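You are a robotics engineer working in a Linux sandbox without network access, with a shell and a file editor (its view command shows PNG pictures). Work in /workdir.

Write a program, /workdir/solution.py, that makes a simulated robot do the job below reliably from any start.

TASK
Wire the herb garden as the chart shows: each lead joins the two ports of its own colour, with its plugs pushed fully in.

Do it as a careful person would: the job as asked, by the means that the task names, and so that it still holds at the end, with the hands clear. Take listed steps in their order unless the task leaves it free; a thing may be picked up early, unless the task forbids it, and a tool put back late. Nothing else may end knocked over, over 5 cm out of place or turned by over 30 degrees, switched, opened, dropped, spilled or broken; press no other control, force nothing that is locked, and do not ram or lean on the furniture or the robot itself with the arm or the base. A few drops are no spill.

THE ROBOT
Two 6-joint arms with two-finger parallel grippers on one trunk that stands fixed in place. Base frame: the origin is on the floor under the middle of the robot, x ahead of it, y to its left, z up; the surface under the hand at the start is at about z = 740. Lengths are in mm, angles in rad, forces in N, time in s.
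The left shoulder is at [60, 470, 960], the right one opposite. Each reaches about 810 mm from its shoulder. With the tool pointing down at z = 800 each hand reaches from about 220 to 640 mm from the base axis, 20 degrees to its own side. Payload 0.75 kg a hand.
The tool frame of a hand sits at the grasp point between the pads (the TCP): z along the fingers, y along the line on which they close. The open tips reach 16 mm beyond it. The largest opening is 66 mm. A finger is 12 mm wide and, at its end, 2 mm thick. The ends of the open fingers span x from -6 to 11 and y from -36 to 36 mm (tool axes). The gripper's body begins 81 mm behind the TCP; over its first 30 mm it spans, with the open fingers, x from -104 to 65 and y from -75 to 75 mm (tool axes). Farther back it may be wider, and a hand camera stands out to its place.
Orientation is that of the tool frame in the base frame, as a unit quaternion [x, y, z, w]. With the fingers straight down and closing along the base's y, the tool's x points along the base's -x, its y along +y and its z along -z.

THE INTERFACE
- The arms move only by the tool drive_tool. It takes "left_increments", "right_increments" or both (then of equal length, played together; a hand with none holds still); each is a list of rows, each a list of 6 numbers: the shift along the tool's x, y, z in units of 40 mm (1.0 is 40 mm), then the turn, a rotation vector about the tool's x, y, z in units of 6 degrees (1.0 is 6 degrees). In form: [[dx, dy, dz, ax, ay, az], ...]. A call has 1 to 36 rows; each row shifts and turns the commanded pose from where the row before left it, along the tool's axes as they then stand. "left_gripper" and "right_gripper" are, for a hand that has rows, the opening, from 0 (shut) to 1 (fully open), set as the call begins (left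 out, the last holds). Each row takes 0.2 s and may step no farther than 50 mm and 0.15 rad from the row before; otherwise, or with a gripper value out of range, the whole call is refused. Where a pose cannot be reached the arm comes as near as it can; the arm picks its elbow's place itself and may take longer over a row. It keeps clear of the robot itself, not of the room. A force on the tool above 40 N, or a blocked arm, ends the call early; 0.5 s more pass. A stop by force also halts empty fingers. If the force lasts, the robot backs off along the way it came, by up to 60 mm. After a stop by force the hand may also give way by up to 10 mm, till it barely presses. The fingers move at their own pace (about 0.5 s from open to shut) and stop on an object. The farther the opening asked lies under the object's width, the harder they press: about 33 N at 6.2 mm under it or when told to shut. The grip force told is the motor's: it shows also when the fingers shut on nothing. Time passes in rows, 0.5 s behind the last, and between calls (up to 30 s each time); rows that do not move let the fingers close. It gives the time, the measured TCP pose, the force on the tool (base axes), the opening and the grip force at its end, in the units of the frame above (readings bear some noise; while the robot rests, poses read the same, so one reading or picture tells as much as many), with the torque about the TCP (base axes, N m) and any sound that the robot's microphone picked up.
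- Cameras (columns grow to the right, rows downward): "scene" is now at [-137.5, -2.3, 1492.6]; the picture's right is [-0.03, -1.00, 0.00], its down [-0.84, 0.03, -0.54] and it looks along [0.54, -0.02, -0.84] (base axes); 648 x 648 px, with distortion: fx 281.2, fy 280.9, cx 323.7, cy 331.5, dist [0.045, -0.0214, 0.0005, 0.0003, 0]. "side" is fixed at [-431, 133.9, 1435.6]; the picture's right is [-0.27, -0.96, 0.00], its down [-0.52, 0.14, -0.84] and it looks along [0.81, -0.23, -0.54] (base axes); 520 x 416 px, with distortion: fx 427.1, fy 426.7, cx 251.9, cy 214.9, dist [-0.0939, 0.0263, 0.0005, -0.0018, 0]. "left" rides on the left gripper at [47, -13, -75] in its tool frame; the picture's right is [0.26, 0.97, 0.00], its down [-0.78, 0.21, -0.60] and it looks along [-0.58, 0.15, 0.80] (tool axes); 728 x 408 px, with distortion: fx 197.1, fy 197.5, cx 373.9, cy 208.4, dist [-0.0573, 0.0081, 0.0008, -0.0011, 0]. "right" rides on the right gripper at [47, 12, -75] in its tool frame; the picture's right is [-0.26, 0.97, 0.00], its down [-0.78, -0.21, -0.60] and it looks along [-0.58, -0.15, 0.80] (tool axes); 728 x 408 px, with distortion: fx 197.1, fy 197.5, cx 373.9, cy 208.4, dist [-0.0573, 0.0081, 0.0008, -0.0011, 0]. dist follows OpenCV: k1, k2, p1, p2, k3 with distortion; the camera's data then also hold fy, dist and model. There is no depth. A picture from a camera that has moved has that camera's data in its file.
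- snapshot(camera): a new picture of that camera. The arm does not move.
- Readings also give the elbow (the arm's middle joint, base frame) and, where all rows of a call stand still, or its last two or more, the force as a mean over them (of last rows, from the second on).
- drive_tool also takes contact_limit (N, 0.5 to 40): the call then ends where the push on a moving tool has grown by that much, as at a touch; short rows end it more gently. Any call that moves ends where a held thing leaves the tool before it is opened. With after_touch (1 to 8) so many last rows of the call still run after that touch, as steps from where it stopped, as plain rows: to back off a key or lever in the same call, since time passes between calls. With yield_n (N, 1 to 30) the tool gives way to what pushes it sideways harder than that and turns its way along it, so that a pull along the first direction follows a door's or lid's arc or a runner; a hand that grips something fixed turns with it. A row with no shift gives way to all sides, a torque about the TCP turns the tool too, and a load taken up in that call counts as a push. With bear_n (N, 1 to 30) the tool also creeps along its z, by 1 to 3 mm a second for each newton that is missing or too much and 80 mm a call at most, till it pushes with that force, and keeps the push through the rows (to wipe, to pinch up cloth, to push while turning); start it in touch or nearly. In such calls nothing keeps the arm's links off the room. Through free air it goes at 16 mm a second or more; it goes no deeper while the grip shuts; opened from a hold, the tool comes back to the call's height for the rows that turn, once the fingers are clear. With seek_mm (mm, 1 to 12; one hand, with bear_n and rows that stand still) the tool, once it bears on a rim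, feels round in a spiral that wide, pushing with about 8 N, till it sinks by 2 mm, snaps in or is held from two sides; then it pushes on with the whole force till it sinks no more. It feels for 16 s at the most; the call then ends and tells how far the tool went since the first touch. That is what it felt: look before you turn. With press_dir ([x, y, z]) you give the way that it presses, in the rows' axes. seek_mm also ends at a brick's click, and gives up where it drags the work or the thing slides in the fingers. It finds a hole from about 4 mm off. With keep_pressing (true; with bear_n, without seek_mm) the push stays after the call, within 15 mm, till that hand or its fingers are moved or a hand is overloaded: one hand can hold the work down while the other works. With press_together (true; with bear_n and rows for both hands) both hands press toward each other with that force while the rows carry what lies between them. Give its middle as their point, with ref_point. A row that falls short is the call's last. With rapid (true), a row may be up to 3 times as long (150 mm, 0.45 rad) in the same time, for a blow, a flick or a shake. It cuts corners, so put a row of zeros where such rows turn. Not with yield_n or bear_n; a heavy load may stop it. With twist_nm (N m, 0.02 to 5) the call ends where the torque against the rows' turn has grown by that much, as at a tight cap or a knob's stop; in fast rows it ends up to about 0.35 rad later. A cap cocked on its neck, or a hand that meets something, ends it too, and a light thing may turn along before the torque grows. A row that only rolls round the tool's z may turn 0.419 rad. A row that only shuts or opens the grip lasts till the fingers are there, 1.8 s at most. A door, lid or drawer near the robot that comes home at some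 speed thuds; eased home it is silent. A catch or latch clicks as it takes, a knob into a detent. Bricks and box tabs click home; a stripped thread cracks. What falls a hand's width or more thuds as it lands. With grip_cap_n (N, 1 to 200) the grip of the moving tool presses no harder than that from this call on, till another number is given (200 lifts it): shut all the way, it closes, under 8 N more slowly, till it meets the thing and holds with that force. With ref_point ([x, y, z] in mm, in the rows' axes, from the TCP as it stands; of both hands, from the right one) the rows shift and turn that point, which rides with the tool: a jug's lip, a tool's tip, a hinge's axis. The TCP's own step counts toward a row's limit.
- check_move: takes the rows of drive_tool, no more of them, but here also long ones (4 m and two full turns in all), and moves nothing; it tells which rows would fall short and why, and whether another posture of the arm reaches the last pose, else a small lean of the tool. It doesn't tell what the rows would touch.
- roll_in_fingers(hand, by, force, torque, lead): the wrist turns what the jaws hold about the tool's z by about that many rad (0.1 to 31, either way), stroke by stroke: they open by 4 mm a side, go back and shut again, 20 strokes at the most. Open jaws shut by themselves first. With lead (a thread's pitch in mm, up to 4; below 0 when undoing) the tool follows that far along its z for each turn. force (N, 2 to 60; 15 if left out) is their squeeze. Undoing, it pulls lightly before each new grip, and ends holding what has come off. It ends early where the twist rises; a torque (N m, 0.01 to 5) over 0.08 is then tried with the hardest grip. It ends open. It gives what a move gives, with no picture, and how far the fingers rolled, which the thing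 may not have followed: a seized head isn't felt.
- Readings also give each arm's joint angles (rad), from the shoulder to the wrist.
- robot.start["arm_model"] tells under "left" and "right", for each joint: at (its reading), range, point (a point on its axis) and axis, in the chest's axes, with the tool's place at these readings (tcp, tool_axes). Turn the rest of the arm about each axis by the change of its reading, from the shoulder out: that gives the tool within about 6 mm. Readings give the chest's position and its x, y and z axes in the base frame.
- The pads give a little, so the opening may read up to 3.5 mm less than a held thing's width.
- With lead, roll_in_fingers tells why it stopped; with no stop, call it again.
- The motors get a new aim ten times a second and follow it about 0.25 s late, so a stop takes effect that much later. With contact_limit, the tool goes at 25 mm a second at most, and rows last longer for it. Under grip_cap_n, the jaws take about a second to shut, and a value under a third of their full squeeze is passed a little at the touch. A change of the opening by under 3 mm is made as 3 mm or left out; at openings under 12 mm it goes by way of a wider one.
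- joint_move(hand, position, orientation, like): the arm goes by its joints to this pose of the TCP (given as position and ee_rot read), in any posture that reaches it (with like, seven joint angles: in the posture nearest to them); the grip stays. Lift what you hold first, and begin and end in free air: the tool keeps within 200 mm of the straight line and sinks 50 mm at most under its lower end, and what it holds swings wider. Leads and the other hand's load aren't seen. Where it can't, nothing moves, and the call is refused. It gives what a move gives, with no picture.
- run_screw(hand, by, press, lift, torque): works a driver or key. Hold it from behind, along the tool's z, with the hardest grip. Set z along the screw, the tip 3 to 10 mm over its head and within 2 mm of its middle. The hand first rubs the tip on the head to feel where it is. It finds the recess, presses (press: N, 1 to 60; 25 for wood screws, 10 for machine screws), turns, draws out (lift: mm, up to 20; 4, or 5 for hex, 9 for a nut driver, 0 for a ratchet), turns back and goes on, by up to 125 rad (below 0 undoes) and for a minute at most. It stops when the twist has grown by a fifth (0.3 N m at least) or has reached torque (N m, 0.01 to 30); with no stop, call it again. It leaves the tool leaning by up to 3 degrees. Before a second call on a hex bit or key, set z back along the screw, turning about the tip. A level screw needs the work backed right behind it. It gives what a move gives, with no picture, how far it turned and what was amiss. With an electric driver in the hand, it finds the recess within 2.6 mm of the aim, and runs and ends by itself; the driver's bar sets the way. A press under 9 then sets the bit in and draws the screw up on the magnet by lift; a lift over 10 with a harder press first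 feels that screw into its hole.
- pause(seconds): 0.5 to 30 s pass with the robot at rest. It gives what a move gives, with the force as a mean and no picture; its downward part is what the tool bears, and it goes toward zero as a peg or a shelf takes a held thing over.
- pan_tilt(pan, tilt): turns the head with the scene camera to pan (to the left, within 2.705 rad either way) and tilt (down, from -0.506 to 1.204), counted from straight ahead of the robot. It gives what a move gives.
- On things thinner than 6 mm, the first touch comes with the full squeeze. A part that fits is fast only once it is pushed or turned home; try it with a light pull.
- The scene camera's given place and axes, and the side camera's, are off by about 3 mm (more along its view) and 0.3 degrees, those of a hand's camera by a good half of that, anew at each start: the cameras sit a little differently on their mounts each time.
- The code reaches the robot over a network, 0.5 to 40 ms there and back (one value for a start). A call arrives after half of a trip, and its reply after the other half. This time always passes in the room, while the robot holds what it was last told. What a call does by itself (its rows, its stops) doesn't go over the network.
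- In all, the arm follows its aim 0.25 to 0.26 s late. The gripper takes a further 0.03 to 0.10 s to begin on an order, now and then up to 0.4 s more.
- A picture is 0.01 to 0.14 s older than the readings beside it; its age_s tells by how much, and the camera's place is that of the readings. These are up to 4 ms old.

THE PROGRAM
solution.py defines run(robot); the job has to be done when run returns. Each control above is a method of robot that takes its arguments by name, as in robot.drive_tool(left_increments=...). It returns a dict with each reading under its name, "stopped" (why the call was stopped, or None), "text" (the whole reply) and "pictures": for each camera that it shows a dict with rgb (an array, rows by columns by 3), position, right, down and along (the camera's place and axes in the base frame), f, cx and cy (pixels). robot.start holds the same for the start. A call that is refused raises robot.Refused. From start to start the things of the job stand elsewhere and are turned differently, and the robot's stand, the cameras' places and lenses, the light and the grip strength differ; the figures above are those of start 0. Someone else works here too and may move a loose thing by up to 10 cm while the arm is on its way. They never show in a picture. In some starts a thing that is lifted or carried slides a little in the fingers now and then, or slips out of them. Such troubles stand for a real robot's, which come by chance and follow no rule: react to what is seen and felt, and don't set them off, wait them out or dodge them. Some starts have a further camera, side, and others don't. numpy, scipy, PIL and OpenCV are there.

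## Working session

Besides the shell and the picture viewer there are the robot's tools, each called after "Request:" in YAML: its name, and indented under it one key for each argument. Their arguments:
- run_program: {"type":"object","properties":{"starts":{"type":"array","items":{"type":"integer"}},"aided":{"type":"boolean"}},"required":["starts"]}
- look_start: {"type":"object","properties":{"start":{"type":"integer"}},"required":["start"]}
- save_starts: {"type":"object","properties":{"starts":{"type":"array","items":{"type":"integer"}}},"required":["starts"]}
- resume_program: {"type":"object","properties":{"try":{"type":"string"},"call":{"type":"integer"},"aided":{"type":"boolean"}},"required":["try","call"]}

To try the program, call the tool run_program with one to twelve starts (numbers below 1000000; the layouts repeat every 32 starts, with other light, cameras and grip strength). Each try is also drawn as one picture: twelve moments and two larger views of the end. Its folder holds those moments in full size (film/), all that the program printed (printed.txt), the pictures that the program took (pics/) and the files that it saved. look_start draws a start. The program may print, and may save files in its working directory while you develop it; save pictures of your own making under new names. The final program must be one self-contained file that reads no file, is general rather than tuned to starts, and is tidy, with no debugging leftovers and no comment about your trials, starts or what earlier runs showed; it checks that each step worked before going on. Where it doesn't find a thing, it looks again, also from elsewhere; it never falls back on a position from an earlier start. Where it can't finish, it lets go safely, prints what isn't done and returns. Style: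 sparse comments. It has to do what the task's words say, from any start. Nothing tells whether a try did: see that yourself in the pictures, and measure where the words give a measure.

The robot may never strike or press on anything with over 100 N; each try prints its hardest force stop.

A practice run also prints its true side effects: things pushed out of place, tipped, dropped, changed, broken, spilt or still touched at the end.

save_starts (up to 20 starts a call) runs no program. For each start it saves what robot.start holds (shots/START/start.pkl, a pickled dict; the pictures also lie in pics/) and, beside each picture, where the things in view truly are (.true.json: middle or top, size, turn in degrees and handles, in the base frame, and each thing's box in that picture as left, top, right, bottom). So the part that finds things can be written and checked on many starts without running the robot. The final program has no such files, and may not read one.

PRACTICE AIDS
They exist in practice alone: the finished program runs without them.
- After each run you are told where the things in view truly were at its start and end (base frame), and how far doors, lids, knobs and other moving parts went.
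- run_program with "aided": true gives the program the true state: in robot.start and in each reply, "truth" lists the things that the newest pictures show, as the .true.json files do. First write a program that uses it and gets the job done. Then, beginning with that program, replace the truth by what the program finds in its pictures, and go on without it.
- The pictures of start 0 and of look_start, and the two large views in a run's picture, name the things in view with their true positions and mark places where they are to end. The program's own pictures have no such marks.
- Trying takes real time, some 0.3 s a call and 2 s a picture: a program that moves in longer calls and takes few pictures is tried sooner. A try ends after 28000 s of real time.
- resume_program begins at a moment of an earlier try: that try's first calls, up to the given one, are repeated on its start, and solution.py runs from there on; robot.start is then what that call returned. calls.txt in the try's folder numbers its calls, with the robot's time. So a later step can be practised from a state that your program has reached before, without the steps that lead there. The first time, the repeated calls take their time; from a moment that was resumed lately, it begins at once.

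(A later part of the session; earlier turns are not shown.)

View /workdir/dev/m0.png

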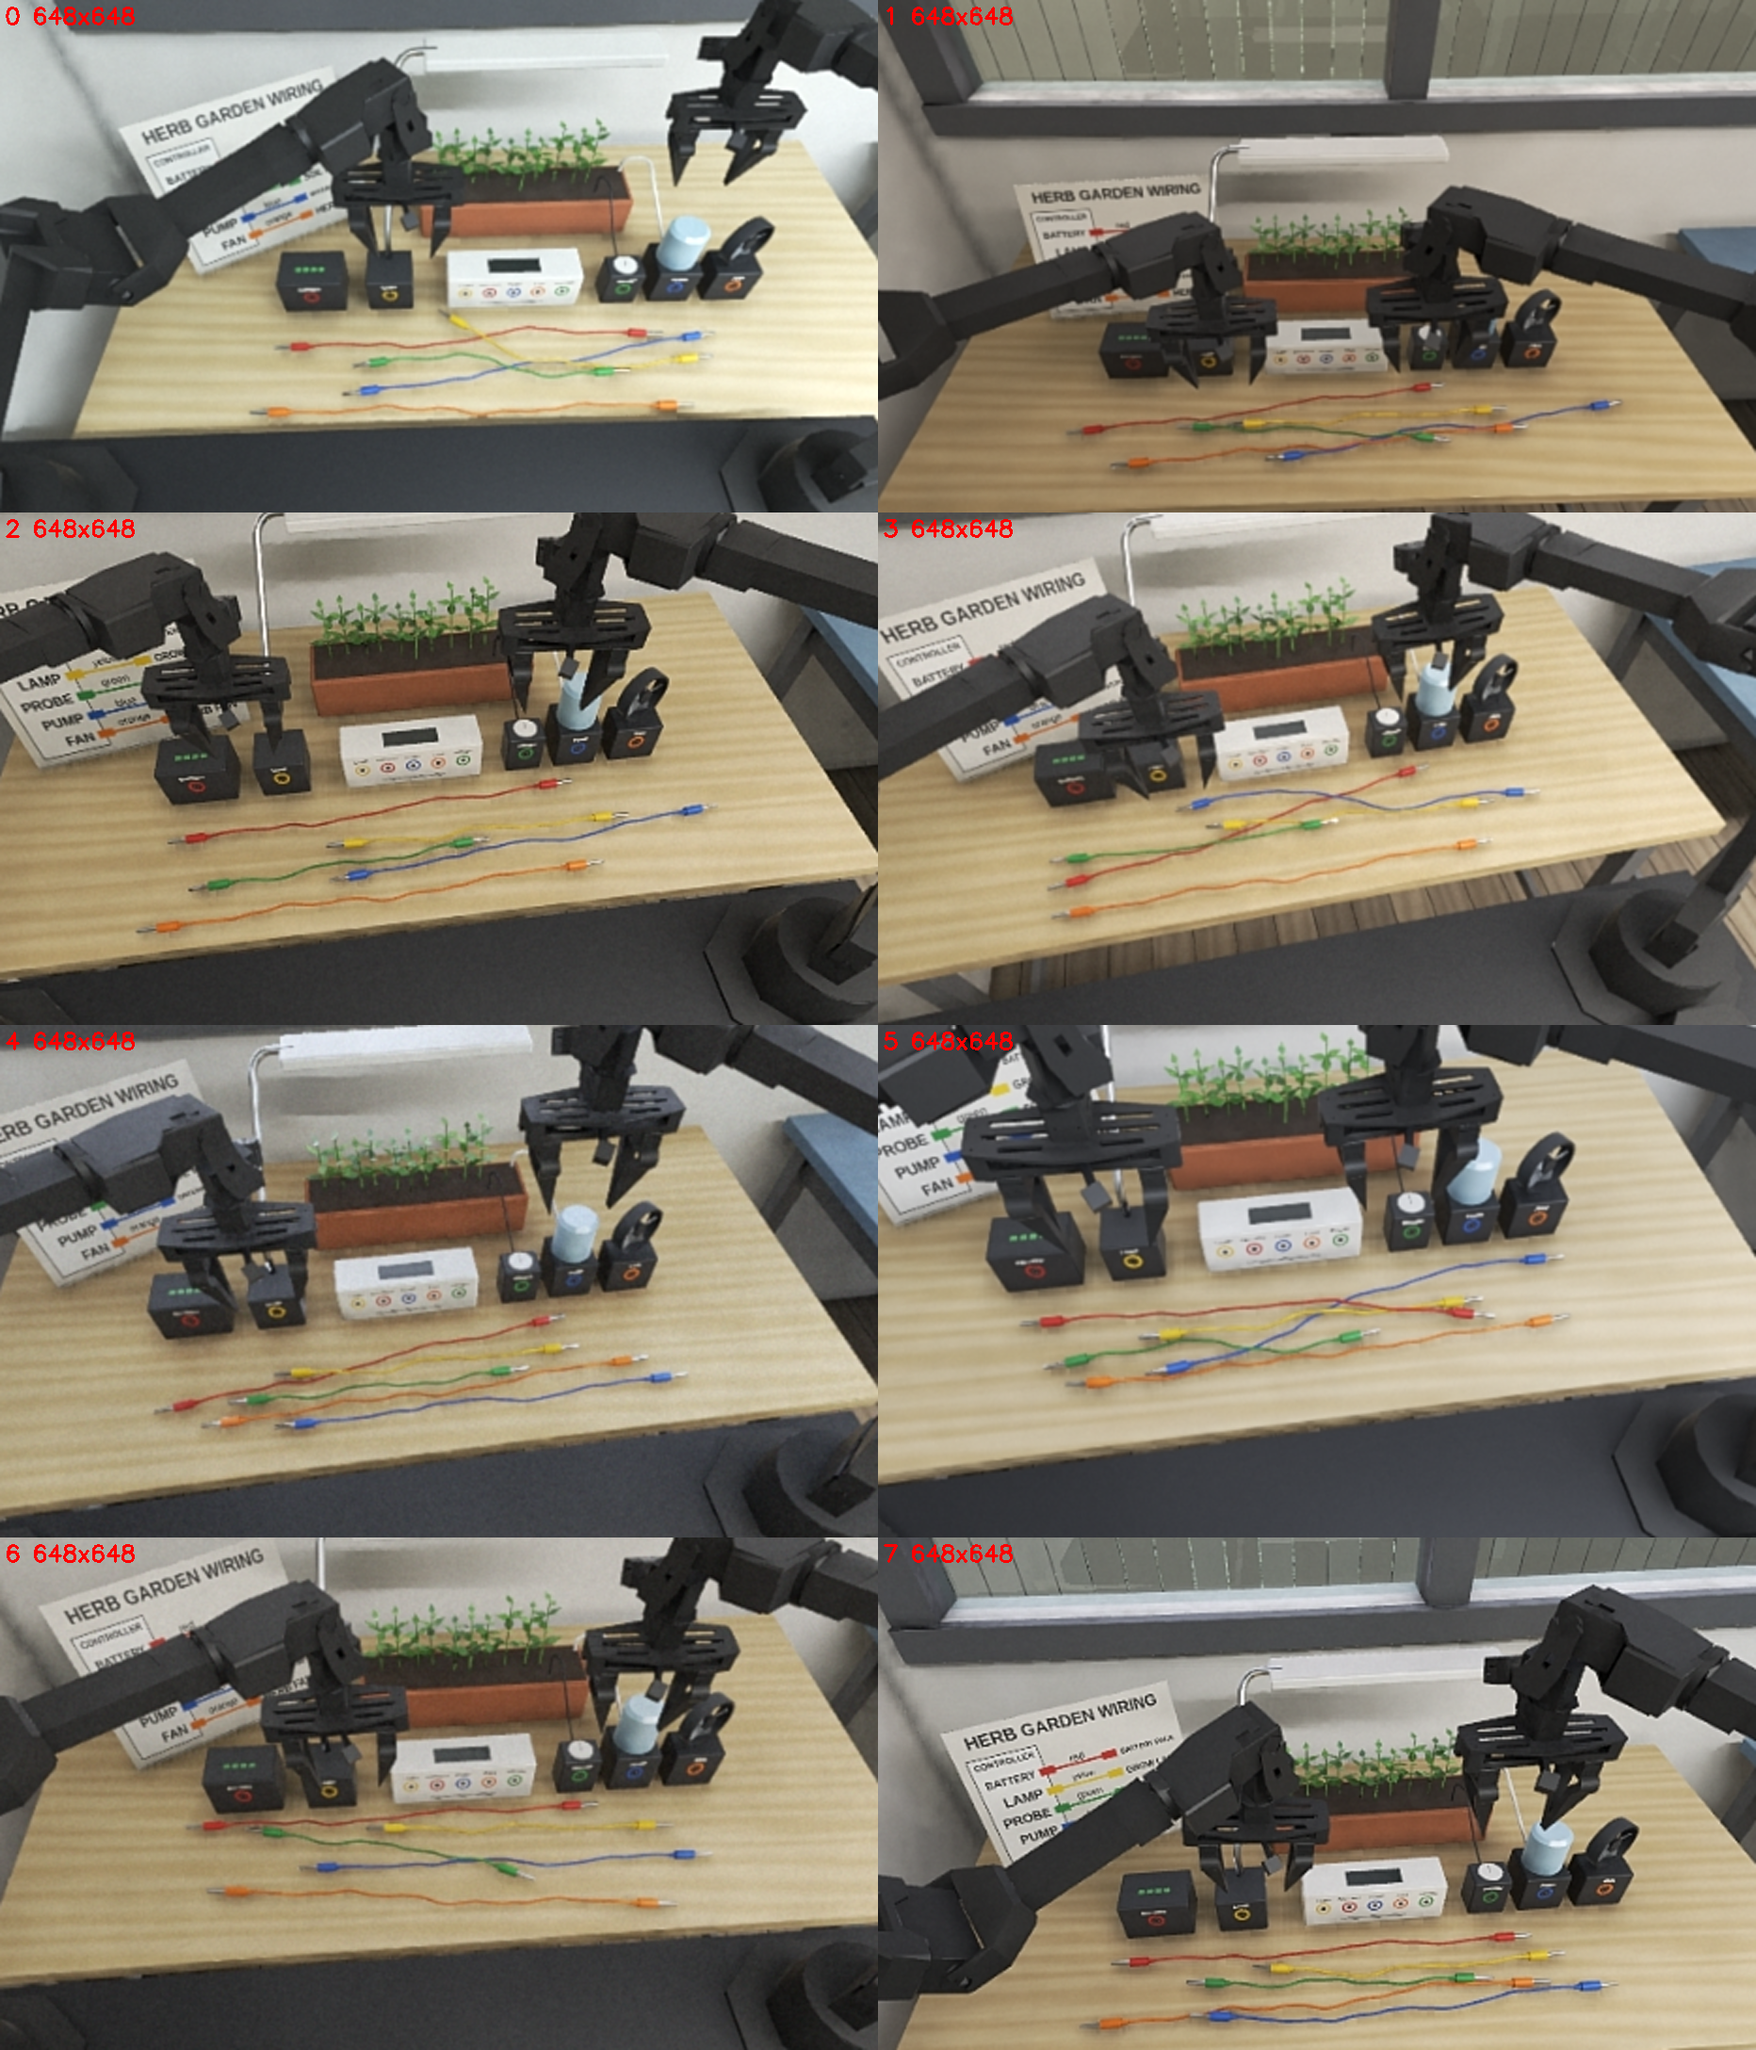

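```bash
cd /workdir; cat > dev/mont.py <<'E'
import cv2,numpy as np,sys,os
ims=[]
for s in range(8,32):
    im=cv2.imread(f'shots/{s}/pics/000_scene.png')
    h,w=im.shape[:2]
    c=im[int(h*.3):int(h*.70),int(w*.2):int(w*.8)]
    c=cv2.resize(c,(466,310),interpolation=cv2.INTER_CUBIC)
    cv2.putText(c,f'{s}',(5,25),0,0.8,(0,0,255),2)
    ims.append(c)
cv2.imwrite(f'dev/m1.png',np.vstack([np.hstack(ims[i:i+4]) for i in range(0,24,4)]))
E
python3 dev/mont.py; python3 -c "
import json
for i in range(32):
    t=json.load(open(f'shots/{i}/pics/000_scene.true.json'))['things']
    print(i,' '.join('%s(%d,%d,%d|%d%s)'%(x['name'][0],*x['centre'],x['yaw'],'' if x['tilt']==90 else ' t%d'%x['tilt']) for x in t if 'plug' in x['name']), [x['name'] for x in t if 'plug' not in x['name'] and 'lead' not in x['name']])
"
```

```text
0 r(376,230,747|1) r(385,-369,747|175) y(426,-44,747|142) y(332,-440,747|7) g(339,96,747|10) g(311,-297,747|-178) b(286,108,747|8) b(377,-458,747|-172) o(253,250,747|0) o(245,-382,747|179) []
1 r(436,363,747|8) r(511,-235,747|-173) y(438,94,747|3) y(455,-331,747|-178) g(435,179,747|175) g(398,-219,747|-18) b(370,26,747|7) b(459,-538,747|-171) o(367,273,747|5) o(415,-356,747|-177) []
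2 r(428,317,747|4) r(464,-284,747|-177) y(387,70,747|0) y(384,-355,747|179) g(337,275,747|-177) g(365,-124,747|5) b(325,67,747|6) b(378,-504,747|-175) o(275,342,747|3) o(299,-290,747|-178) ['wiring chart']
3 r(392,267,747|8) r(510,-324,747|-171) y(455,17,747|-4) y(416,-406,747|174) g(438,266,747|176) g(427,-134,747|1) b(508,65,747|-171) b(422,-491,747|-9) o(336,260,747|0) o(335,-372,747|179) []
4 r(367,319,747|9) r(455,-277,747|-172) y(404,144,747|-4) y(395,-281,747|178) g(363,210,747|179) g(363,-190,747|1) b(311,140,747|1) b(316,-434,747|180) o(329,247,747|3) o(355,-384,747|-178) []
5 r(441,295,747|179) r(372,-301,747|-15) y(397,132,747|1) y(397,-292,747|179) g(369,258,747|-171) g(359,-136,747|8) b(340,124,747|9) b(457,-432,747|178) o(332,228,747|-1) o(347,-405,747|-176) []
6 r(478,314,747|0) r(474,-288,747|179) y(451,27,747|-3) y(423,-397,747|176) g(459,219,747|166) g(351,-165,747|-28) b(383,132,747|-1) b(362,-442,747|177) o(351,266,747|-6) o(280,-362,747|173) []
7 r(453,238,747|0) r(448,-364,747|179) y(421,20,747|171) y(408,-404,747|2) g(403,119,747|173) g(375,-280,747|-4) b(344,110,747|-7) b(346,-462,747|180) o(346,266,747|2) o(360,-364,747|177) []
8 r(447,383,747|0) r(442,-219,747|179) y(408,103,747|-3) y(386,-321,747|176) g(388,196,747|176) g(366,-203,747|-3) b(462,69,747|-9) b(369,-497,747|170) o(343,362,747|-4) o(297,-268,747|175) []
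9 r(403,358,747|9) r(495,-237,747|-172) y(438,161,747|1) y(359,-247,747|153) g(439,259,747|177) g(317,-116,747|-32) b(385,193,747|4) b(467,-375,747|-173) o(344,256,747|5) o(391,-374,747|-176) []
10 r(402,294,747|3) r(422,-308,747|-178) y(348,-49,747|4) y(439,-463,747|-170) g(351,58,747|174) g(310,-340,747|-5) b(397,-42,747|1) b(330,-611,747|171) o(363,196,747|0) o(408,-430,747|-165) []
11 r(410,327,747|6) r(469,-272,747|-175) y(400,82,747|4) y(428,-342,747|-177) g(390,200,747|175) g(356,-199,747|-4) b(310,63,747|9) b(328,-510,747|179) o(323,188,747|4) o(366,-443,747|-177) []
12 r(451,282,747|7) r(520,-316,747|-174) y(446,96,747|-5) y(401,-326,747|176) g(411,266,747|180) g(420,-134,747|4) b(389,27,747|2) b(465,-541,747|-172) o(326,285,747|2) o(344,-347,747|-179) []
13 r(400,339,747|1) r(436,-262,747|-177) y(387,108,747|1) y(389,-317,747|180) g(469,243,747|167) g(470,-153,747|9) b(313,108,747|1) b(323,-466,747|-180) o(339,226,747|2) o(356,-405,747|-179) []
14 r(361,298,747|177) r(346,-304,747|-2) y(437,160,747|3) y(435,-264,747|176) g(470,294,747|178) g(459,-105,747|-3) b(328,66,747|-7) b(386,-503,747|-176) o(318,422,747|-175) o(384,-206,747|1) []
15 r(449,216,747|8) r(525,-381,747|-173) y(455,89,747|0) y(453,-336,747|179) g(510,160,747|-179) g(523,-240,747|2) b(385,24,747|-2) b(357,-549,747|177) o(338,339,747|-1) o(318,-292,747|178) []
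16 r(439,250,747|0) r(429,-352,747|179) y(470,147,747|0) y(469,-278,747|179) g(388,270,747|174) g(350,-128,747|-5) b(353,191,747|-6) b(332,-382,747|177) o(352,398,747|-6) o(289,-232,747|174) []
17 r(446,281,747|-7) r(455,-305,747|167) y(467,133,747|1) y(429,-290,747|178) g(334,246,747|10) g(229,-80,746|124 t88) b(328,114,747|-4) b(375,-453,747|-176) o(269,201,747|5) o(322,-429,747|-176) []
18 r(464,271,747|1) r(466,-331,747|180) y(289,30,747|-133) y(391,-364,747|0) g(389,249,747|174) g(370,-150,747|1) b(380,98,747|-19) b(359,-470,747|-176) o(297,193,747|14) o(425,-424,747|-172) []
19 r(444,251,747|3) r(465,-350,747|-179) y(359,133,753|123 t95) y(410,-285,747|179) g(354,184,747|-3) g(334,-216,747|176) b(322,176,747|1) b(323,-398,747|179) o(419,387,747|-4) o(373,-243,747|175) []
20 r(479,344,747|4) r(512,-257,747|-177) y(506,120,747|-16 t89) y(450,-301,747|170) g(414,172,747|163 t87) g(405,-214,747|10 t82) b(371,96,747|5) b(412,-477,747|-176) o(436,296,747|177) o(464,-332,747|-25 t84) []
21 r(512,291,747|-1) r(494,-311,747|178) y(432,70,747|1) y(438,-355,747|-180) g(408,227,747|179) g(404,-173,747|0) b(534,70,747|-13) b(449,-497,747|174) o(348,107,747|0) o(344,-525,747|179) []
22 r(455,272,747|4) r(494,-328,747|-177) y(528,262,747|1) y(528,-163,747|180) g(415,259,747|177) g(399,-141,747|-2) b(379,251,747|2) b(393,-322,747|-179) o(375,382,747|-3) o(336,-248,747|176) []
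23 r(332,295,747|2) r(445,-293,747|-169) y(415,112,747|179) y(355,-309,747|-10) g(393,212,747|-7) g(248,-133,747|120) b(334,130,747|-4) b(413,-433,747|-175) o(386,349,747|-10) o(281,-274,747|170) []
24 r(467,242,747|2) r(479,-360,747|-179) y(388,126,747|-3) y(358,-298,747|175) g(387,250,747|-166) g(458,-144,747|7) b(311,88,747|2) b(322,-486,747|-179) o(391,368,747|5) o(445,-261,747|-176) []
25 r(370,388,747|-174) r(452,-209,747|-175) y(405,25,747|13) y(368,-391,747|170) g(385,152,747|-177) g(356,-243,747|5) b(456,87,747|-2) b(379,-474,747|178) o(341,170,747|-3) o(436,-446,747|179) []
26 r(460,269,747|5) r(502,-328,747|180) y(506,126,747|-6) y(463,-295,747|-176) g(417,237,747|6) g(319,-123,749|153 t84) b(385,145,747|3) b(416,-423,747|-177) o(338,228,747|1) o(339,-404,747|180) []
27 r(345,193,747|9) r(406,-402,747|180) y(341,25,747|-180) y(372,-398,747|6 t89) g(406,154,747|-180) g(411,-246,747|1) b(406,-12,747|-16) b(309,-576,747|173) o(284,82,747|-2) o(261,-550,747|177) []
28 r(401,169,747|-9) r(301,-425,747|170) y(413,43,747|1) y(415,-382,747|180) g(337,101,747|173) g(293,-296,747|-6) b(272,20,747|-4) b(226,-549,747|176) o(255,184,747|0) o(246,-447,747|176) []
29 r(509,458,747|-3) r(470,-143,747|176) y(463,77,747|179) y(523,-342,747|12) g(448,257,747|173) g(407,-141,747|-5) b(384,126,747|0) b(379,-448,747|179) o(364,370,747|-1) o(349,-262,747|178) []
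30 r(480,308,747|2) r(481,-294,747|176) y(541,-76,747|165) y(474,-495,747|-5) g(412,198,747|-165) g(535,-183,747|7 t89) b(386,11,747|4) b(424,-562,747|-177) o(362,205,747|-1) o(345,-427,747|178) []
31 r(460,393,747|1) r(469,-209,747|-180) y(335,71,751|126 t96) y(408,-321,747|171) g(374,281,747|176) g(398,-113,747|20) b(323,131,747|4 t91) b(342,-436,747|-167) o(277,293,747|9) o(361,-331,747|-172) []
```

View /workdir/dev/m1.png

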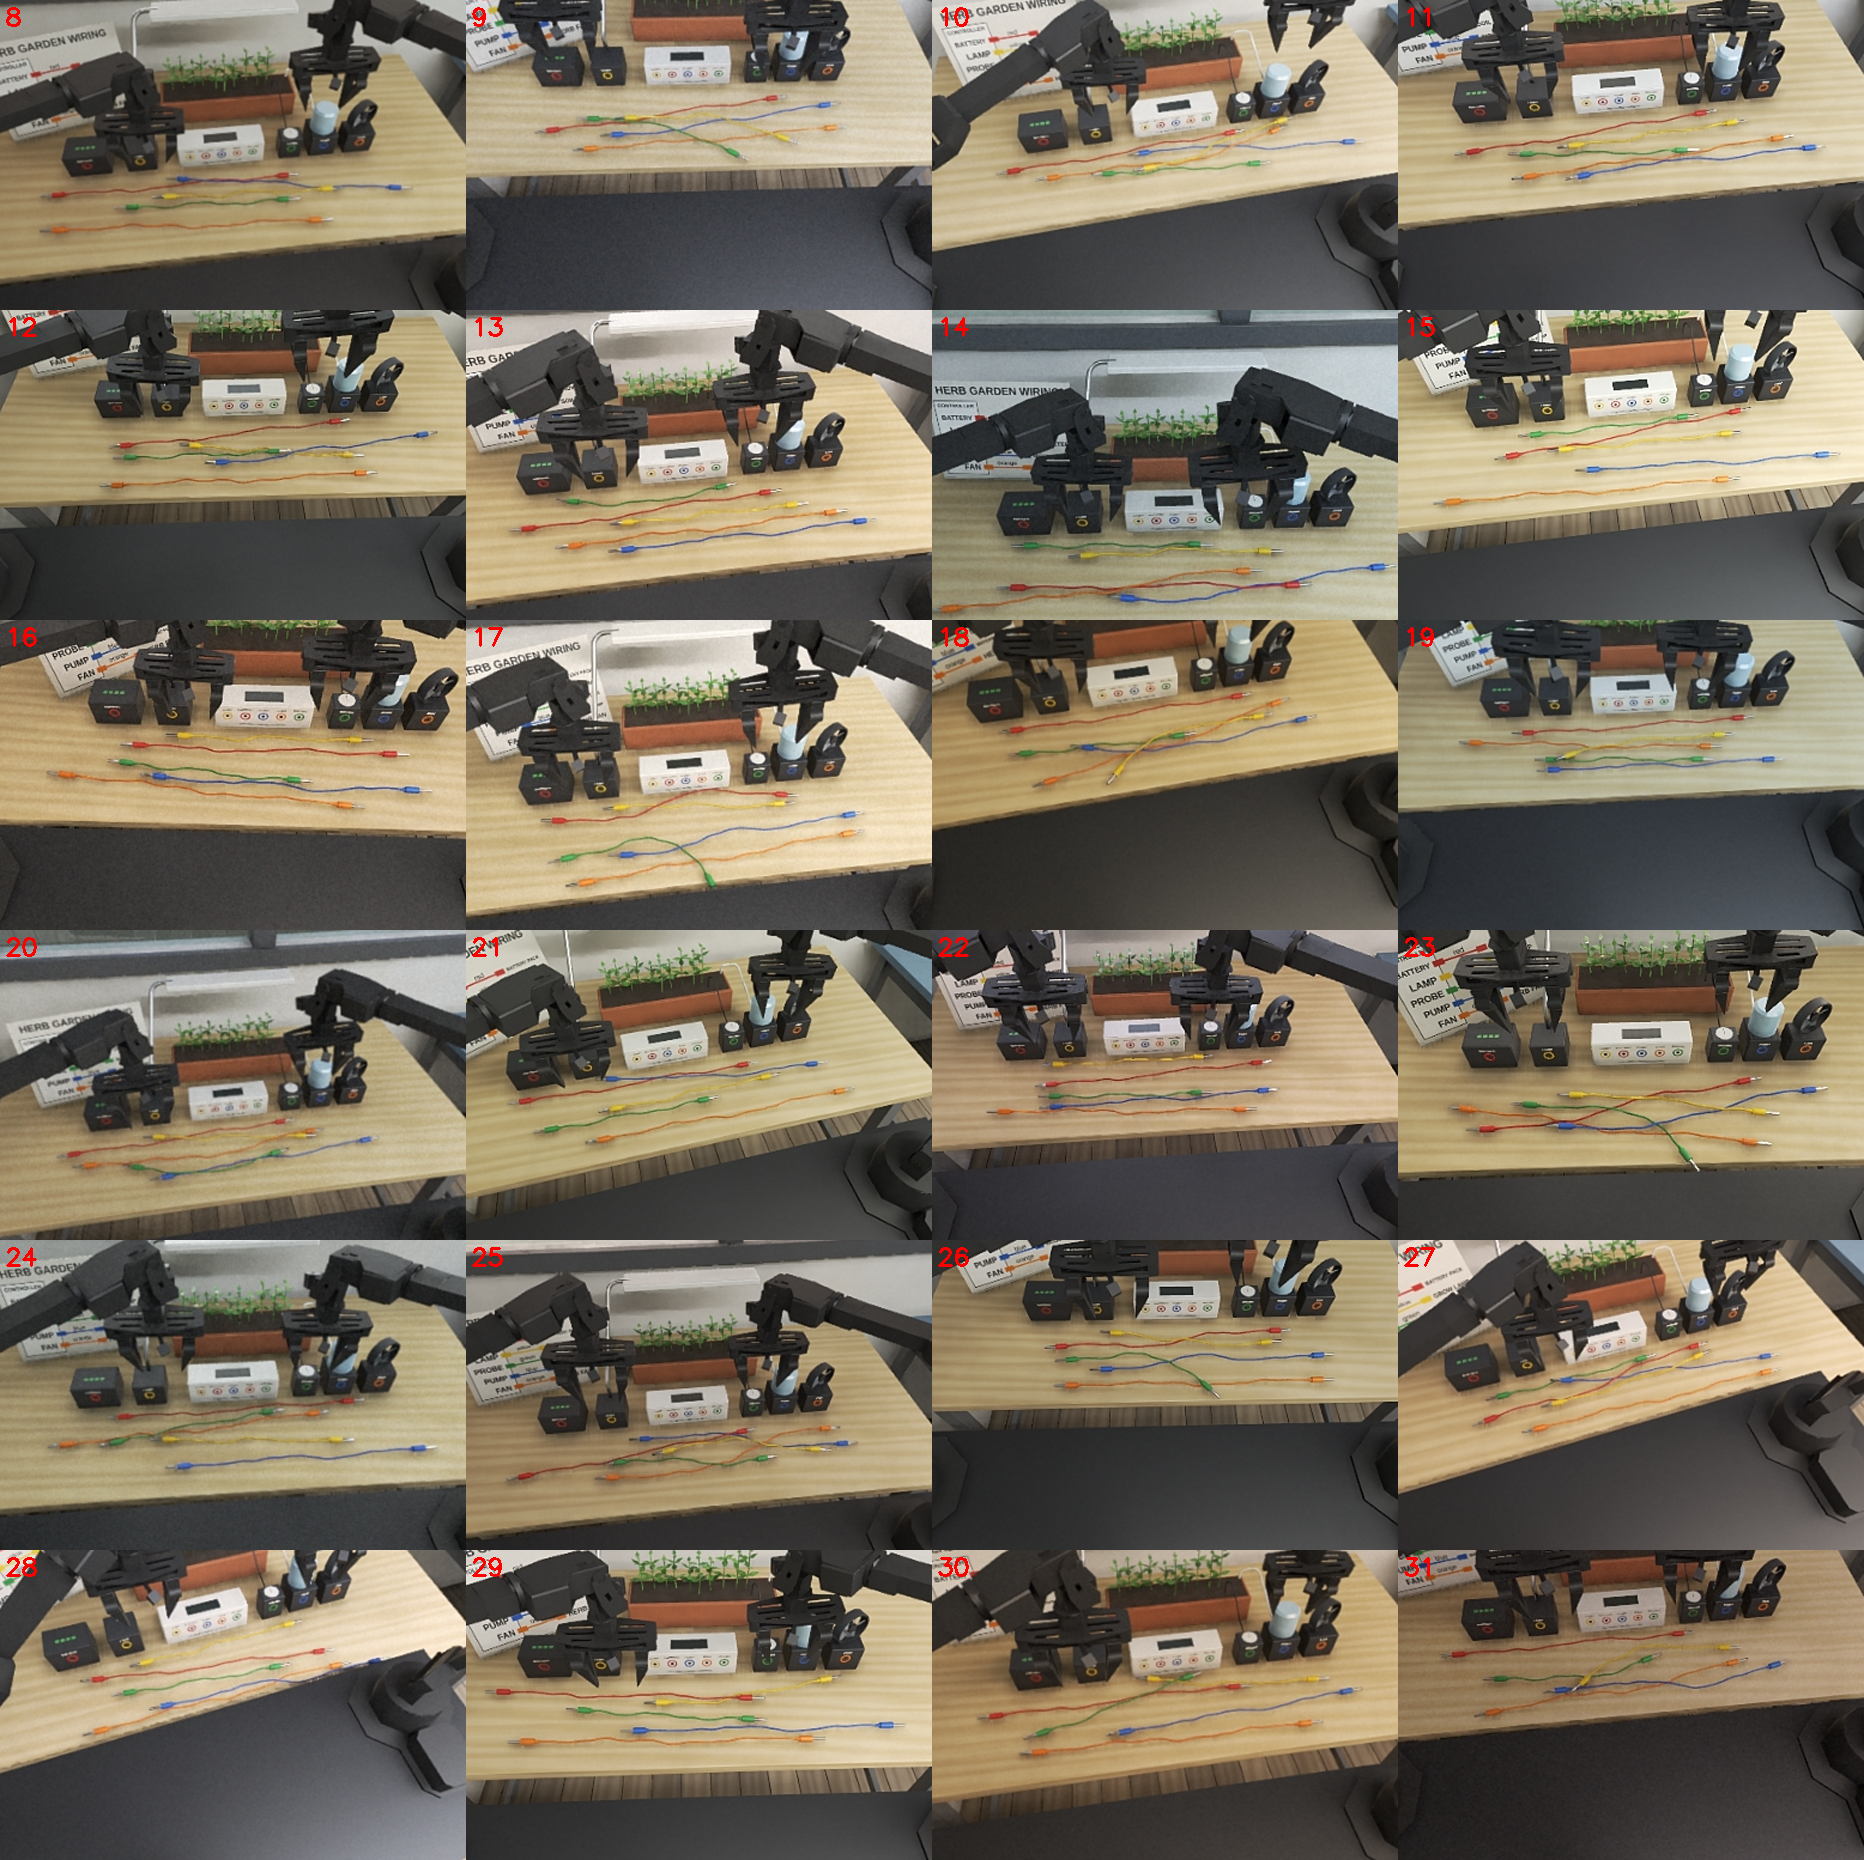

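```bash
cd /workdir; cat > dev/geo.py <<'E'
import cv2,numpy as np,pickle,json
def ray(p,uv):
    K=np.array([[p['f'],0,p['cx']],[0,p['fy'],p['cy']],[0,0,1.]])
    n=cv2.undistortPointsIter(np.array(uv,float).reshape(-1,1,2),K,np.array(p['dist'],float),None,None,(3,50,1e-9)).reshape(-1,2)
    return n[:,:1]*np.array(p['right'])+n[:,1:]*np.array(p['down'])+np.array(p['along'])
def onz(p,uv,z):
    d=ray(p,uv);o=np.array(p['position']);return o+d*((z-o[2])/d[:,2:])
def tri(obs):
    A=np.zeros((3,3));b=np.zeros(3)
    for p,uv in obs:
        d=ray(p,uv)[0];d/=np.linalg.norm(d);M=np.eye(3)-np.outer(d,d);A+=M;b+=M@np.array(p['position'])
    return np.linalg.solve(A,b)
E
python3 -c "
import sys;sys.path.insert(0,'dev')
from geo import *
s=pickle.load(open('shots/0/start.pkl','rb'));P=s['pictures']
print(tri([(P['scene'],(254.5,298)),(P['side'],(131.5,258))]))
print(tri([(P['scene'],(296.5,296.5)),(P['side'],(184.5,248))]))
print(tri([(P['scene'],(337,296)),(P['side'],(237,238))]))
print(onz(P['scene'],[(254.5,298),(296.5,296.5),(337,296),(388,294),(420,293),(448,292),(479,291)],775))
"
cat > solution.py <<'E'
import numpy as np, time, pickle, os
from scipy.spatial.transform import Rotation as Rot
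DOWN=np.array([[-1.,0,0],[0,1,0],[0,0,-1]])
def orient(yaw,tilt):
    return Rot.from_euler('z',yaw,degrees=True).as_matrix()@Rot.from_euler('y',-tilt,degrees=True).as_matrix()@DOWN
def pose(r,h): return np.array(r[h+'_position'],float),Rot.from_quat(r[h+'_ee_rot']).as_matrix()
def rows(p0,R0,p1,R1,step=30,ang=0.12):
    rv=Rot.from_matrix(R0.T@R1).as_rotvec()
    n=int(max(1,np.ceil(np.linalg.norm(p1-p0)/step),np.ceil(np.linalg.norm(rv)/ang)))
    out=[];R=R0
    for i in range(n):
        out.append(list(R.T@(p1-p0)/n/40)+list(np.degrees(rv/n)/6));R=R@Rot.from_rotvec(rv/n).as_matrix()
    return out
def run(robot):
    r=robot.start
    print(os.getcwd(),os.listdir('.'),[m for m in dir(robot) if m[0]!='_'])
    cmd={h:pose(r,h) for h in('left','right')}
    def go(h,p,R,**k):
        nonlocal r
        p=np.array(p,float);t=time.time()
        r=robot.drive_tool(**{h+'_increments':rows(*cmd[h],p,R)},**k);cmd[h]=(p,R)
        q,Q=pose(r,h)
        print(h,p,'err',(q-p).round(1),np.degrees(Rot.from_matrix(Q@R.T).as_rotvec()).round(2),r[h+'_force'],r['stopped'],list(r.get('pictures',{})),r['time'],round(time.time()-t,1))
    go('left',(330,420,1000),DOWN)
    print(r['text'])
    go('right',(330,-480,1000),DOWN)
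    for i in range(3): go('right',(330,-480,1000),DOWN)
    s=robot.snapshot(camera='scene');print(s['text'],s.keys())
    print(robot.check_move(right_increments=rows(*cmd['right'],np.array([330,-150,850.]),orient(0,35)))['text'])
    go('right',(330,-150,850),orient(0,35))
    robot.snapshot(camera='right')
    go('right',(390,-150,800),orient(0,35),right_gripper=0.2)
    robot.snapshot(camera='right')
    robot.snapshot(camera='side')
    robot.snapshot(camera='scene')
    go('right',(390,-350,800),orient(0,35))
    robot.snapshot(camera='right')
    go('right',(385,-340,800),orient(-90,35),right_gripper=0.6)
    robot.snapshot(camera='right')
    go('right',(385,-340,900),orient(-90,35))
    go('left',(390,120,800),orient(0,35),left_gripper=0.2)
    robot.snapshot(camera='left')
    go('left',(376,200,790),orient(90,35),left_gripper=0.6)
    robot.snapshot(camera='left')
    robot.snapshot(camera='side')
    go('left',(376,200,900),orient(90,35))
E
```

```text
[452.52019247 200.4372778  780.00775142]
[453.93281075  65.87041546 782.31825328]
[433.96851011 -65.61601865 802.63496547]
[[ 458.65437029  204.54885274  775.        ]
 [ 460.78021639   67.62773645  775.        ]
 [ 458.57517856  -65.60512573  775.        ]
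 [ 461.27625623 -234.226222    775.        ]
 [ 461.71741929 -339.77144496  775.        ]
 [ 462.55842803 -431.92491571  775.        ]
 [ 462.98561773 -533.43506145  775.        ]]
```

Request:
run_program:
  starts: [0]

```text
start 0: the program ran to its end; ended at 27 s after 24 calls; force stops 0; side effects: none; picture: runs/003_start0/film.png
truly, at the start (base frame, mm): red lead middle [387.0, -70.0, 743.0]; red plug middle [376.0, 230.0, 747.0], turned 1.0 degrees; red plug middle [385.0, -369.0, 747.0], turned 175.0 degrees; yellow lead middle [341.0, -231.0, 745.0]; yellow plug middle [426.0, -44.0, 747.0], turned 142.0 degrees; yellow plug middle [332.0, -440.0, 747.0], turned 7.0 degrees; green lead middle [332.0, -101.0, 745.0]; green plug middle [339.0, 96.0, 747.0], turned 10.0 degrees; green plug middle [311.0, -297.0, 747.0], turned -178.0 degrees; blue lead middle [329.0, -175.0, 743.0]; blue plug middle [286.0, 108.0, 747.0], turned 8.0 degrees; blue plug middle [377.0, -458.0, 747.0], turned -172.0 degrees; orange lead middle [250.0, -66.0, 743.0]; orange plug middle [253.0, 250.0, 747.0], turned 0.0 degrees; orange plug middle [245.0, -382.0, 747.0], turned 179.0 degrees
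truly, at the end (base frame, mm): red lead middle [387.0, -70.0, 743.0]; red plug middle [376.0, 230.0, 747.0], turned 1.0 degrees; red plug middle [385.0, -369.0, 747.0], turned 175.0 degrees; yellow lead middle [341.0, -231.0, 745.0]; yellow plug middle [426.0, -44.0, 747.0], turned 142.0 degrees; yellow plug middle [332.0, -440.0, 747.0], turned 7.0 degrees; green lead middle [332.0, -101.0, 745.0]; green plug middle [339.0, 96.0, 747.0], turned 10.0 degrees; green plug middle [311.0, -297.0, 747.0], turned -178.0 degrees; blue lead middle [329.0, -175.0, 743.0]; blue plug middle [286.0, 108.0, 747.0], turned 8.0 degrees; blue plug middle [377.0, -458.0, 747.0], turned -172.0 degrees; orange lead middle [250.0, -66.0, 743.0]; orange plug middle [253.0, 250.0, 747.0], turned 0.0 degrees; orange plug middle [245.0, -382.0, 747.0], turned 179.0 degrees; wiring chart middle [690.0, 299.0, 865.0], turned -61.0 degrees
/workdir/runs/003_start0 ['.link', 'solution.py', 'printed.txt', 'pics'] ['Refused', 'start']
left [ 330.  420. 1000.] err [ 1.2 -2.7 -2.2] [-0.57  0.8   0.  ] [12.4, -2.9, 3.5] None [] 3.4 2.1
time: 3.4
left_position: [331.2, 417.3, 997.8]
left_ee_rot: [0.0, 1.0, -0.005, -0.007]
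left_force: [12.4, -2.9, 3.5]
left_wrist_torque: [0.09, 0.16, 0.02]
left_opening: 65.9
left_gripper_force: 0.1
left_joint angles: [0.183, -0.241, 0.0, 2.04, 0.012, 1.354, 0.178]
left_elbow: [46.9, 472.0, 1265.9]
right_position: [450.5, -376.4, 1024.0]
right_ee_rot: [-0.001, 1.0, -0.002, -0.004]
right_force: [-2.2, 0.4, -0.7]
right_wrist_torque: [-0.07, -0.06, -0.03]
right_opening: 65.9
right_gripper_force: 0.2
right_joint angles: [0.236, 0.154, 0.0, 1.497, 0.0, 1.501, 0.232]
right_elbow: [162.0, -446.2, 1246.8]
left joints allow a turn about the tool's z of: [3.142, -2.793]
chest position: [0.1, 0.1, 960.2]
chest axes: [[1.0, 0.0, 0.0], [0.0, 1.0, 0.0], [0.0, 0.0, 1.0]]
head pan, tilt: [-0.033, 1.002]
right [ 330. -480. 1000.] err [ 2.6  1.6 -2.5] [0.23 0.92 0.34] [11.6, 0.3, 2.7] None [] 5.1 1.2
right [ 330. -480. 1000.] err [ 1.7  0.5 -2.7] [0.34 0.92 0.23] [12.4, 0.6, 2.8] None [] 5.8 0.9
right [ 330. -480. 1000.] err [ 1.6  0.5 -2.7] [0.34 0.92 0.23] [11.4, 1.2, 2.2] None [] 6.5 0.4
right [ 330. -480. 1000.] err [ 1.5  0.5 -2.8] [0.34 0.92 0.23] [11.2, 1.1, 3.4] None [] 7.3 0.4
taken dict_keys(['stopped', 'text', 'taken', 'pictures'])
every row is in reach
right [ 330. -150.  850.] err [ 1.7 -3.2  3.4] [-0.07 -0.28 -0.14] [-3.5, -10.2, 2.4] None [] 10.4 1.8
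right [ 390. -150.  800.] err [ 0.  -1.8  4.9] [-0.58 -0.38 -0.06] [-6.3, -8.5, 5.4] None [] 11.6 0.7
right [ 390. -350.  800.] err [ 0.4  2.1 -2.7] [-0.55  0.45 -0.17] [7.9, 6.7, -8.6] None [] 13.6 1.2
right [ 385. -340.  800.] err [0.9 0.6 3.8] [ 0.36 -0.75  0.58] [-9.8, -6.5, 3.7] None [] 18.1 2.7
right [ 385. -340.  900.] err [-1.9 -1.2 -8.9] [-0.9   0.82 -0.09] [0.5, -0.2, -8.2] None [] 19.4 0.8
left [390. 120. 800.] err [-0.4  0.7  5.6] [-0.62 -0.02  0.05] [-6.3, 12.3, 3.9] None [] 22.8 1.9
left [376. 200. 790.] err [-0.6 -2.3  4.5] [-0.77 -0.03 -0.44] [-11.1, 13.9, 2.9] None [] 26.1 2.0
left [376. 200. 900.] err [ -2.5   1.8 -13.7] [1.   1.44 0.03] [-2.4, 2.3, -7.3] None [] 27.5 0.8
```

```bash
cd /workdir; ls runs/003_start0 runs/003_start0/*/; cat runs/003_start0/calls.txt | cut -c1-150 | head -30; cd runs/003_start0/pics; python3 -c "
import cv2,glob,numpy as np
f=sorted(glob.glob('*right.png')+glob.glob('*left.png'));f=[x for x in f if not x.startswith('000')];print(f)
im=[cv2.imread(x) for x in f]
cv2.imwrite('/workdir/dev/v.png',np.vstack([np.hstack(im[i:i+2]) for i in range(0,6,2)]))
"
```

```text
runs/003_start0:
calls.txt
film
film.png
pics
printed.txt
solution.py

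runs/003_start0/film/:
00_0s.png
01_5s.png
02_5s.png
03_7s.png
04_7s.png
05_12s.png
06_12s.png
07_18s.png
08_18s.png
09_26s.png
10_26s.png
11_27s.png

runs/003_start0/pics/:
000_left.json
000_left.png
000_right.json
000_right.png
000_scene.json
000_scene.png
000_side.json
000_side.png
007_scene.json
007_scene.png
010_right.json
010_right.png
012_right.json
012_right.png
013_side.json
013_side.png
014_scene.json
014_scene.png
016_right.json
016_right.png
019_right.json
019_right.png
022_left.json
022_left.png
025_left.json
025_left.png
026_side.json
026_side.png
1 3.4 s drive_tool
2 5.1 s drive_tool
3 5.8 s drive_tool
4 6.5 s drive_tool
5 7.3 s drive_tool
6 7.3 s snapshot
7 7.3 s check_move
8 10.4 s drive_tool
9 10.4 s snapshot
10 11.6 s drive_tool
11 11.6 s snapshot
12 11.6 s snapshot
13 11.7 s snapshot
14 13.6 s drive_tool
15 13.6 s snapshot
16 18.1 s drive_tool
17 18.1 s snapshot
18 19.4 s drive_tool
19 22.8 s drive_tool
20 22.8 s snapshot
21 26.1 s drive_tool
22 26.1 s snapshot
23 26.1 s snapshot
24 27.5 s drive_tool
['010_right.png', '012_right.png', '016_right.png', '019_right.png', '022_left.png', '025_left.png']
```

View /workdir/dev/v.png

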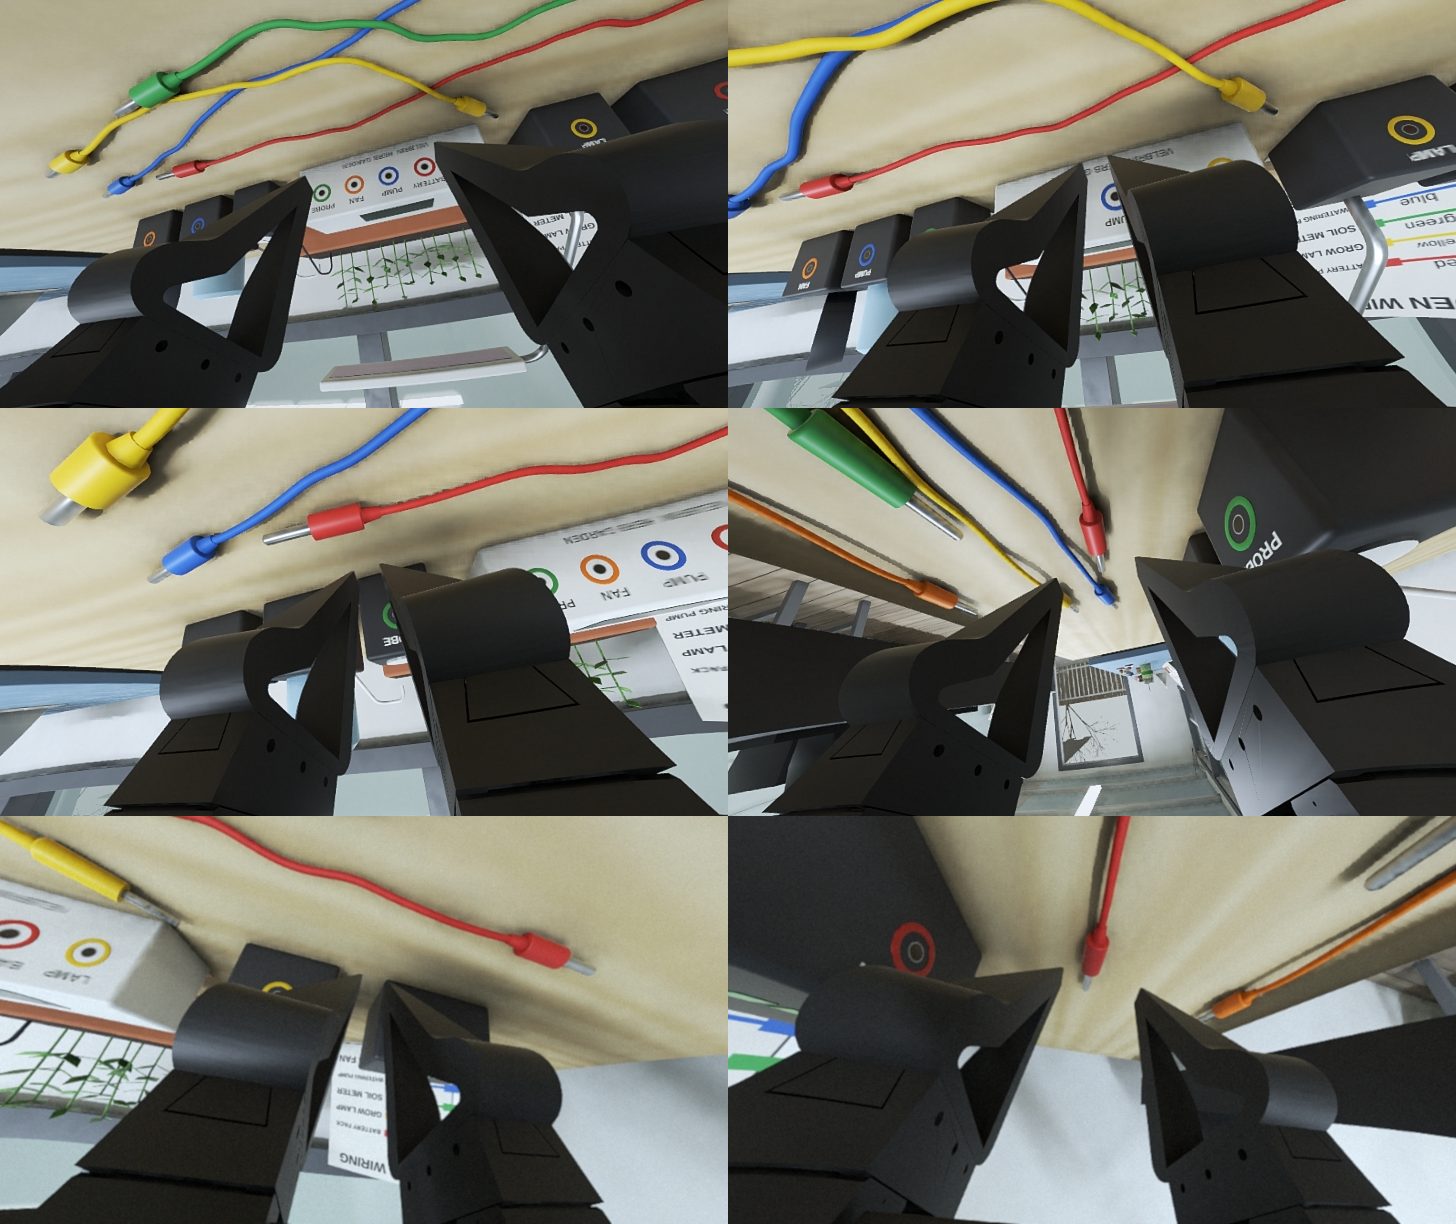

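```bash
cd /workdir; python3 - <<'E'
s=open('solution.py').read()
i=s.index("    go('left',(330,420,1000),DOWN)")
s=s[:i]+'''    go('left',(330,420,1000),DOWN)
    go('right',(330,-480,1000),DOWN)
    robot.snapshot(camera='scene')
    go('right',(330,-150,850),orient(0,35))
    for p,y,t in [((400,-150,800),0,30),((425,-150,790),0,30),((400,-110,810),10,20),((400,-190,800),-10,35),((400,-290,800),0,30),((425,-340,790),0,30),((400,-385,800),0,30),((425,-432,790),0,30),((400,-480,800),0,30),((425,-533,790),0,30),((340,-430,850),0,40),((320,-280,850),0,40)]:
        go('right',p,orient(y,t)); robot.snapshot(camera='right')
    go('right',(385,-369,850),orient(0,0))
    go('right',(385,-369,780),orient(0,-10))
    robot.snapshot(camera='right')
    go('right',(385,-369,880),orient(0,0))
    go('right',(300,-120,820),orient(0,0),right_gripper=0.2)
    go('left',(300,100,880),orient(0,0))
    go('left',(300,30,860),orient(-90,50))
    robot.snapshot(camera='left')
    go('left',(300,140,880),orient(-70,50))
    go('right',(300,-400,950),orient(0,0))
    go('left',(330,100,860),orient(0,30))
    for p,y,t in [((400,-10,800),0,30),((400,68,800),0,30),((400,135,800),0,30),((425,204,790),0,30),((330,135,850),0,40)]:
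        go('left',p,orient(y,t)); robot.snapshot(camera='left')
'''
open('solution.py','w').write(s)
E
cat > dev/tile.py <<'E'
import cv2,sys,numpy as np,glob,os
def tile(ims,cols,out='/workdir/dev/v.png'):
    h=max(i.shape[0] for i in ims);w=max(i.shape[1] for i in ims)
    ims=[cv2.copyMakeBorder(i,0,h-i.shape[0],0,w-i.shape[1],cv2.BORDER_CONSTANT) for i in ims]
    while len(ims)%cols: ims.append(np.zeros_like(ims[0]))
    cv2.imwrite(out,np.vstack([np.hstack(ims[i:i+cols]) for i in range(0,len(ims),cols)]))
def load(run,n,scale=1,crop=None):
    f=glob.glob(f'/workdir/runs/{run}*/pics/{int(n):03d}_*.png')[0]
    im=cv2.imread(f)
    if crop: im=im[crop[1]:crop[3],crop[0]:crop[2]]
    if 'left' in f or 'right' in f: im=im[::-1,::-1]
    im=cv2.resize(im,None,fx=scale,fy=scale,interpolation=cv2.INTER_CUBIC if scale>1 else cv2.INTER_AREA)
    cv2.putText(im,str(n),(3,16),0,0.55,(255,0,255),2)
    return im
if __name__=='__main__':
    run,cols,scale=sys.argv[1],int(sys.argv[2]),float(sys.argv[3])
    crop=None;ns=sys.argv[4:]
    if ',' in ns[0]: crop=list(map(int,ns[0].split(',')));ns=ns[1:]
    tile([load(run,n,scale,crop) for n in ns],cols)
E
```

```text
(no output)
```

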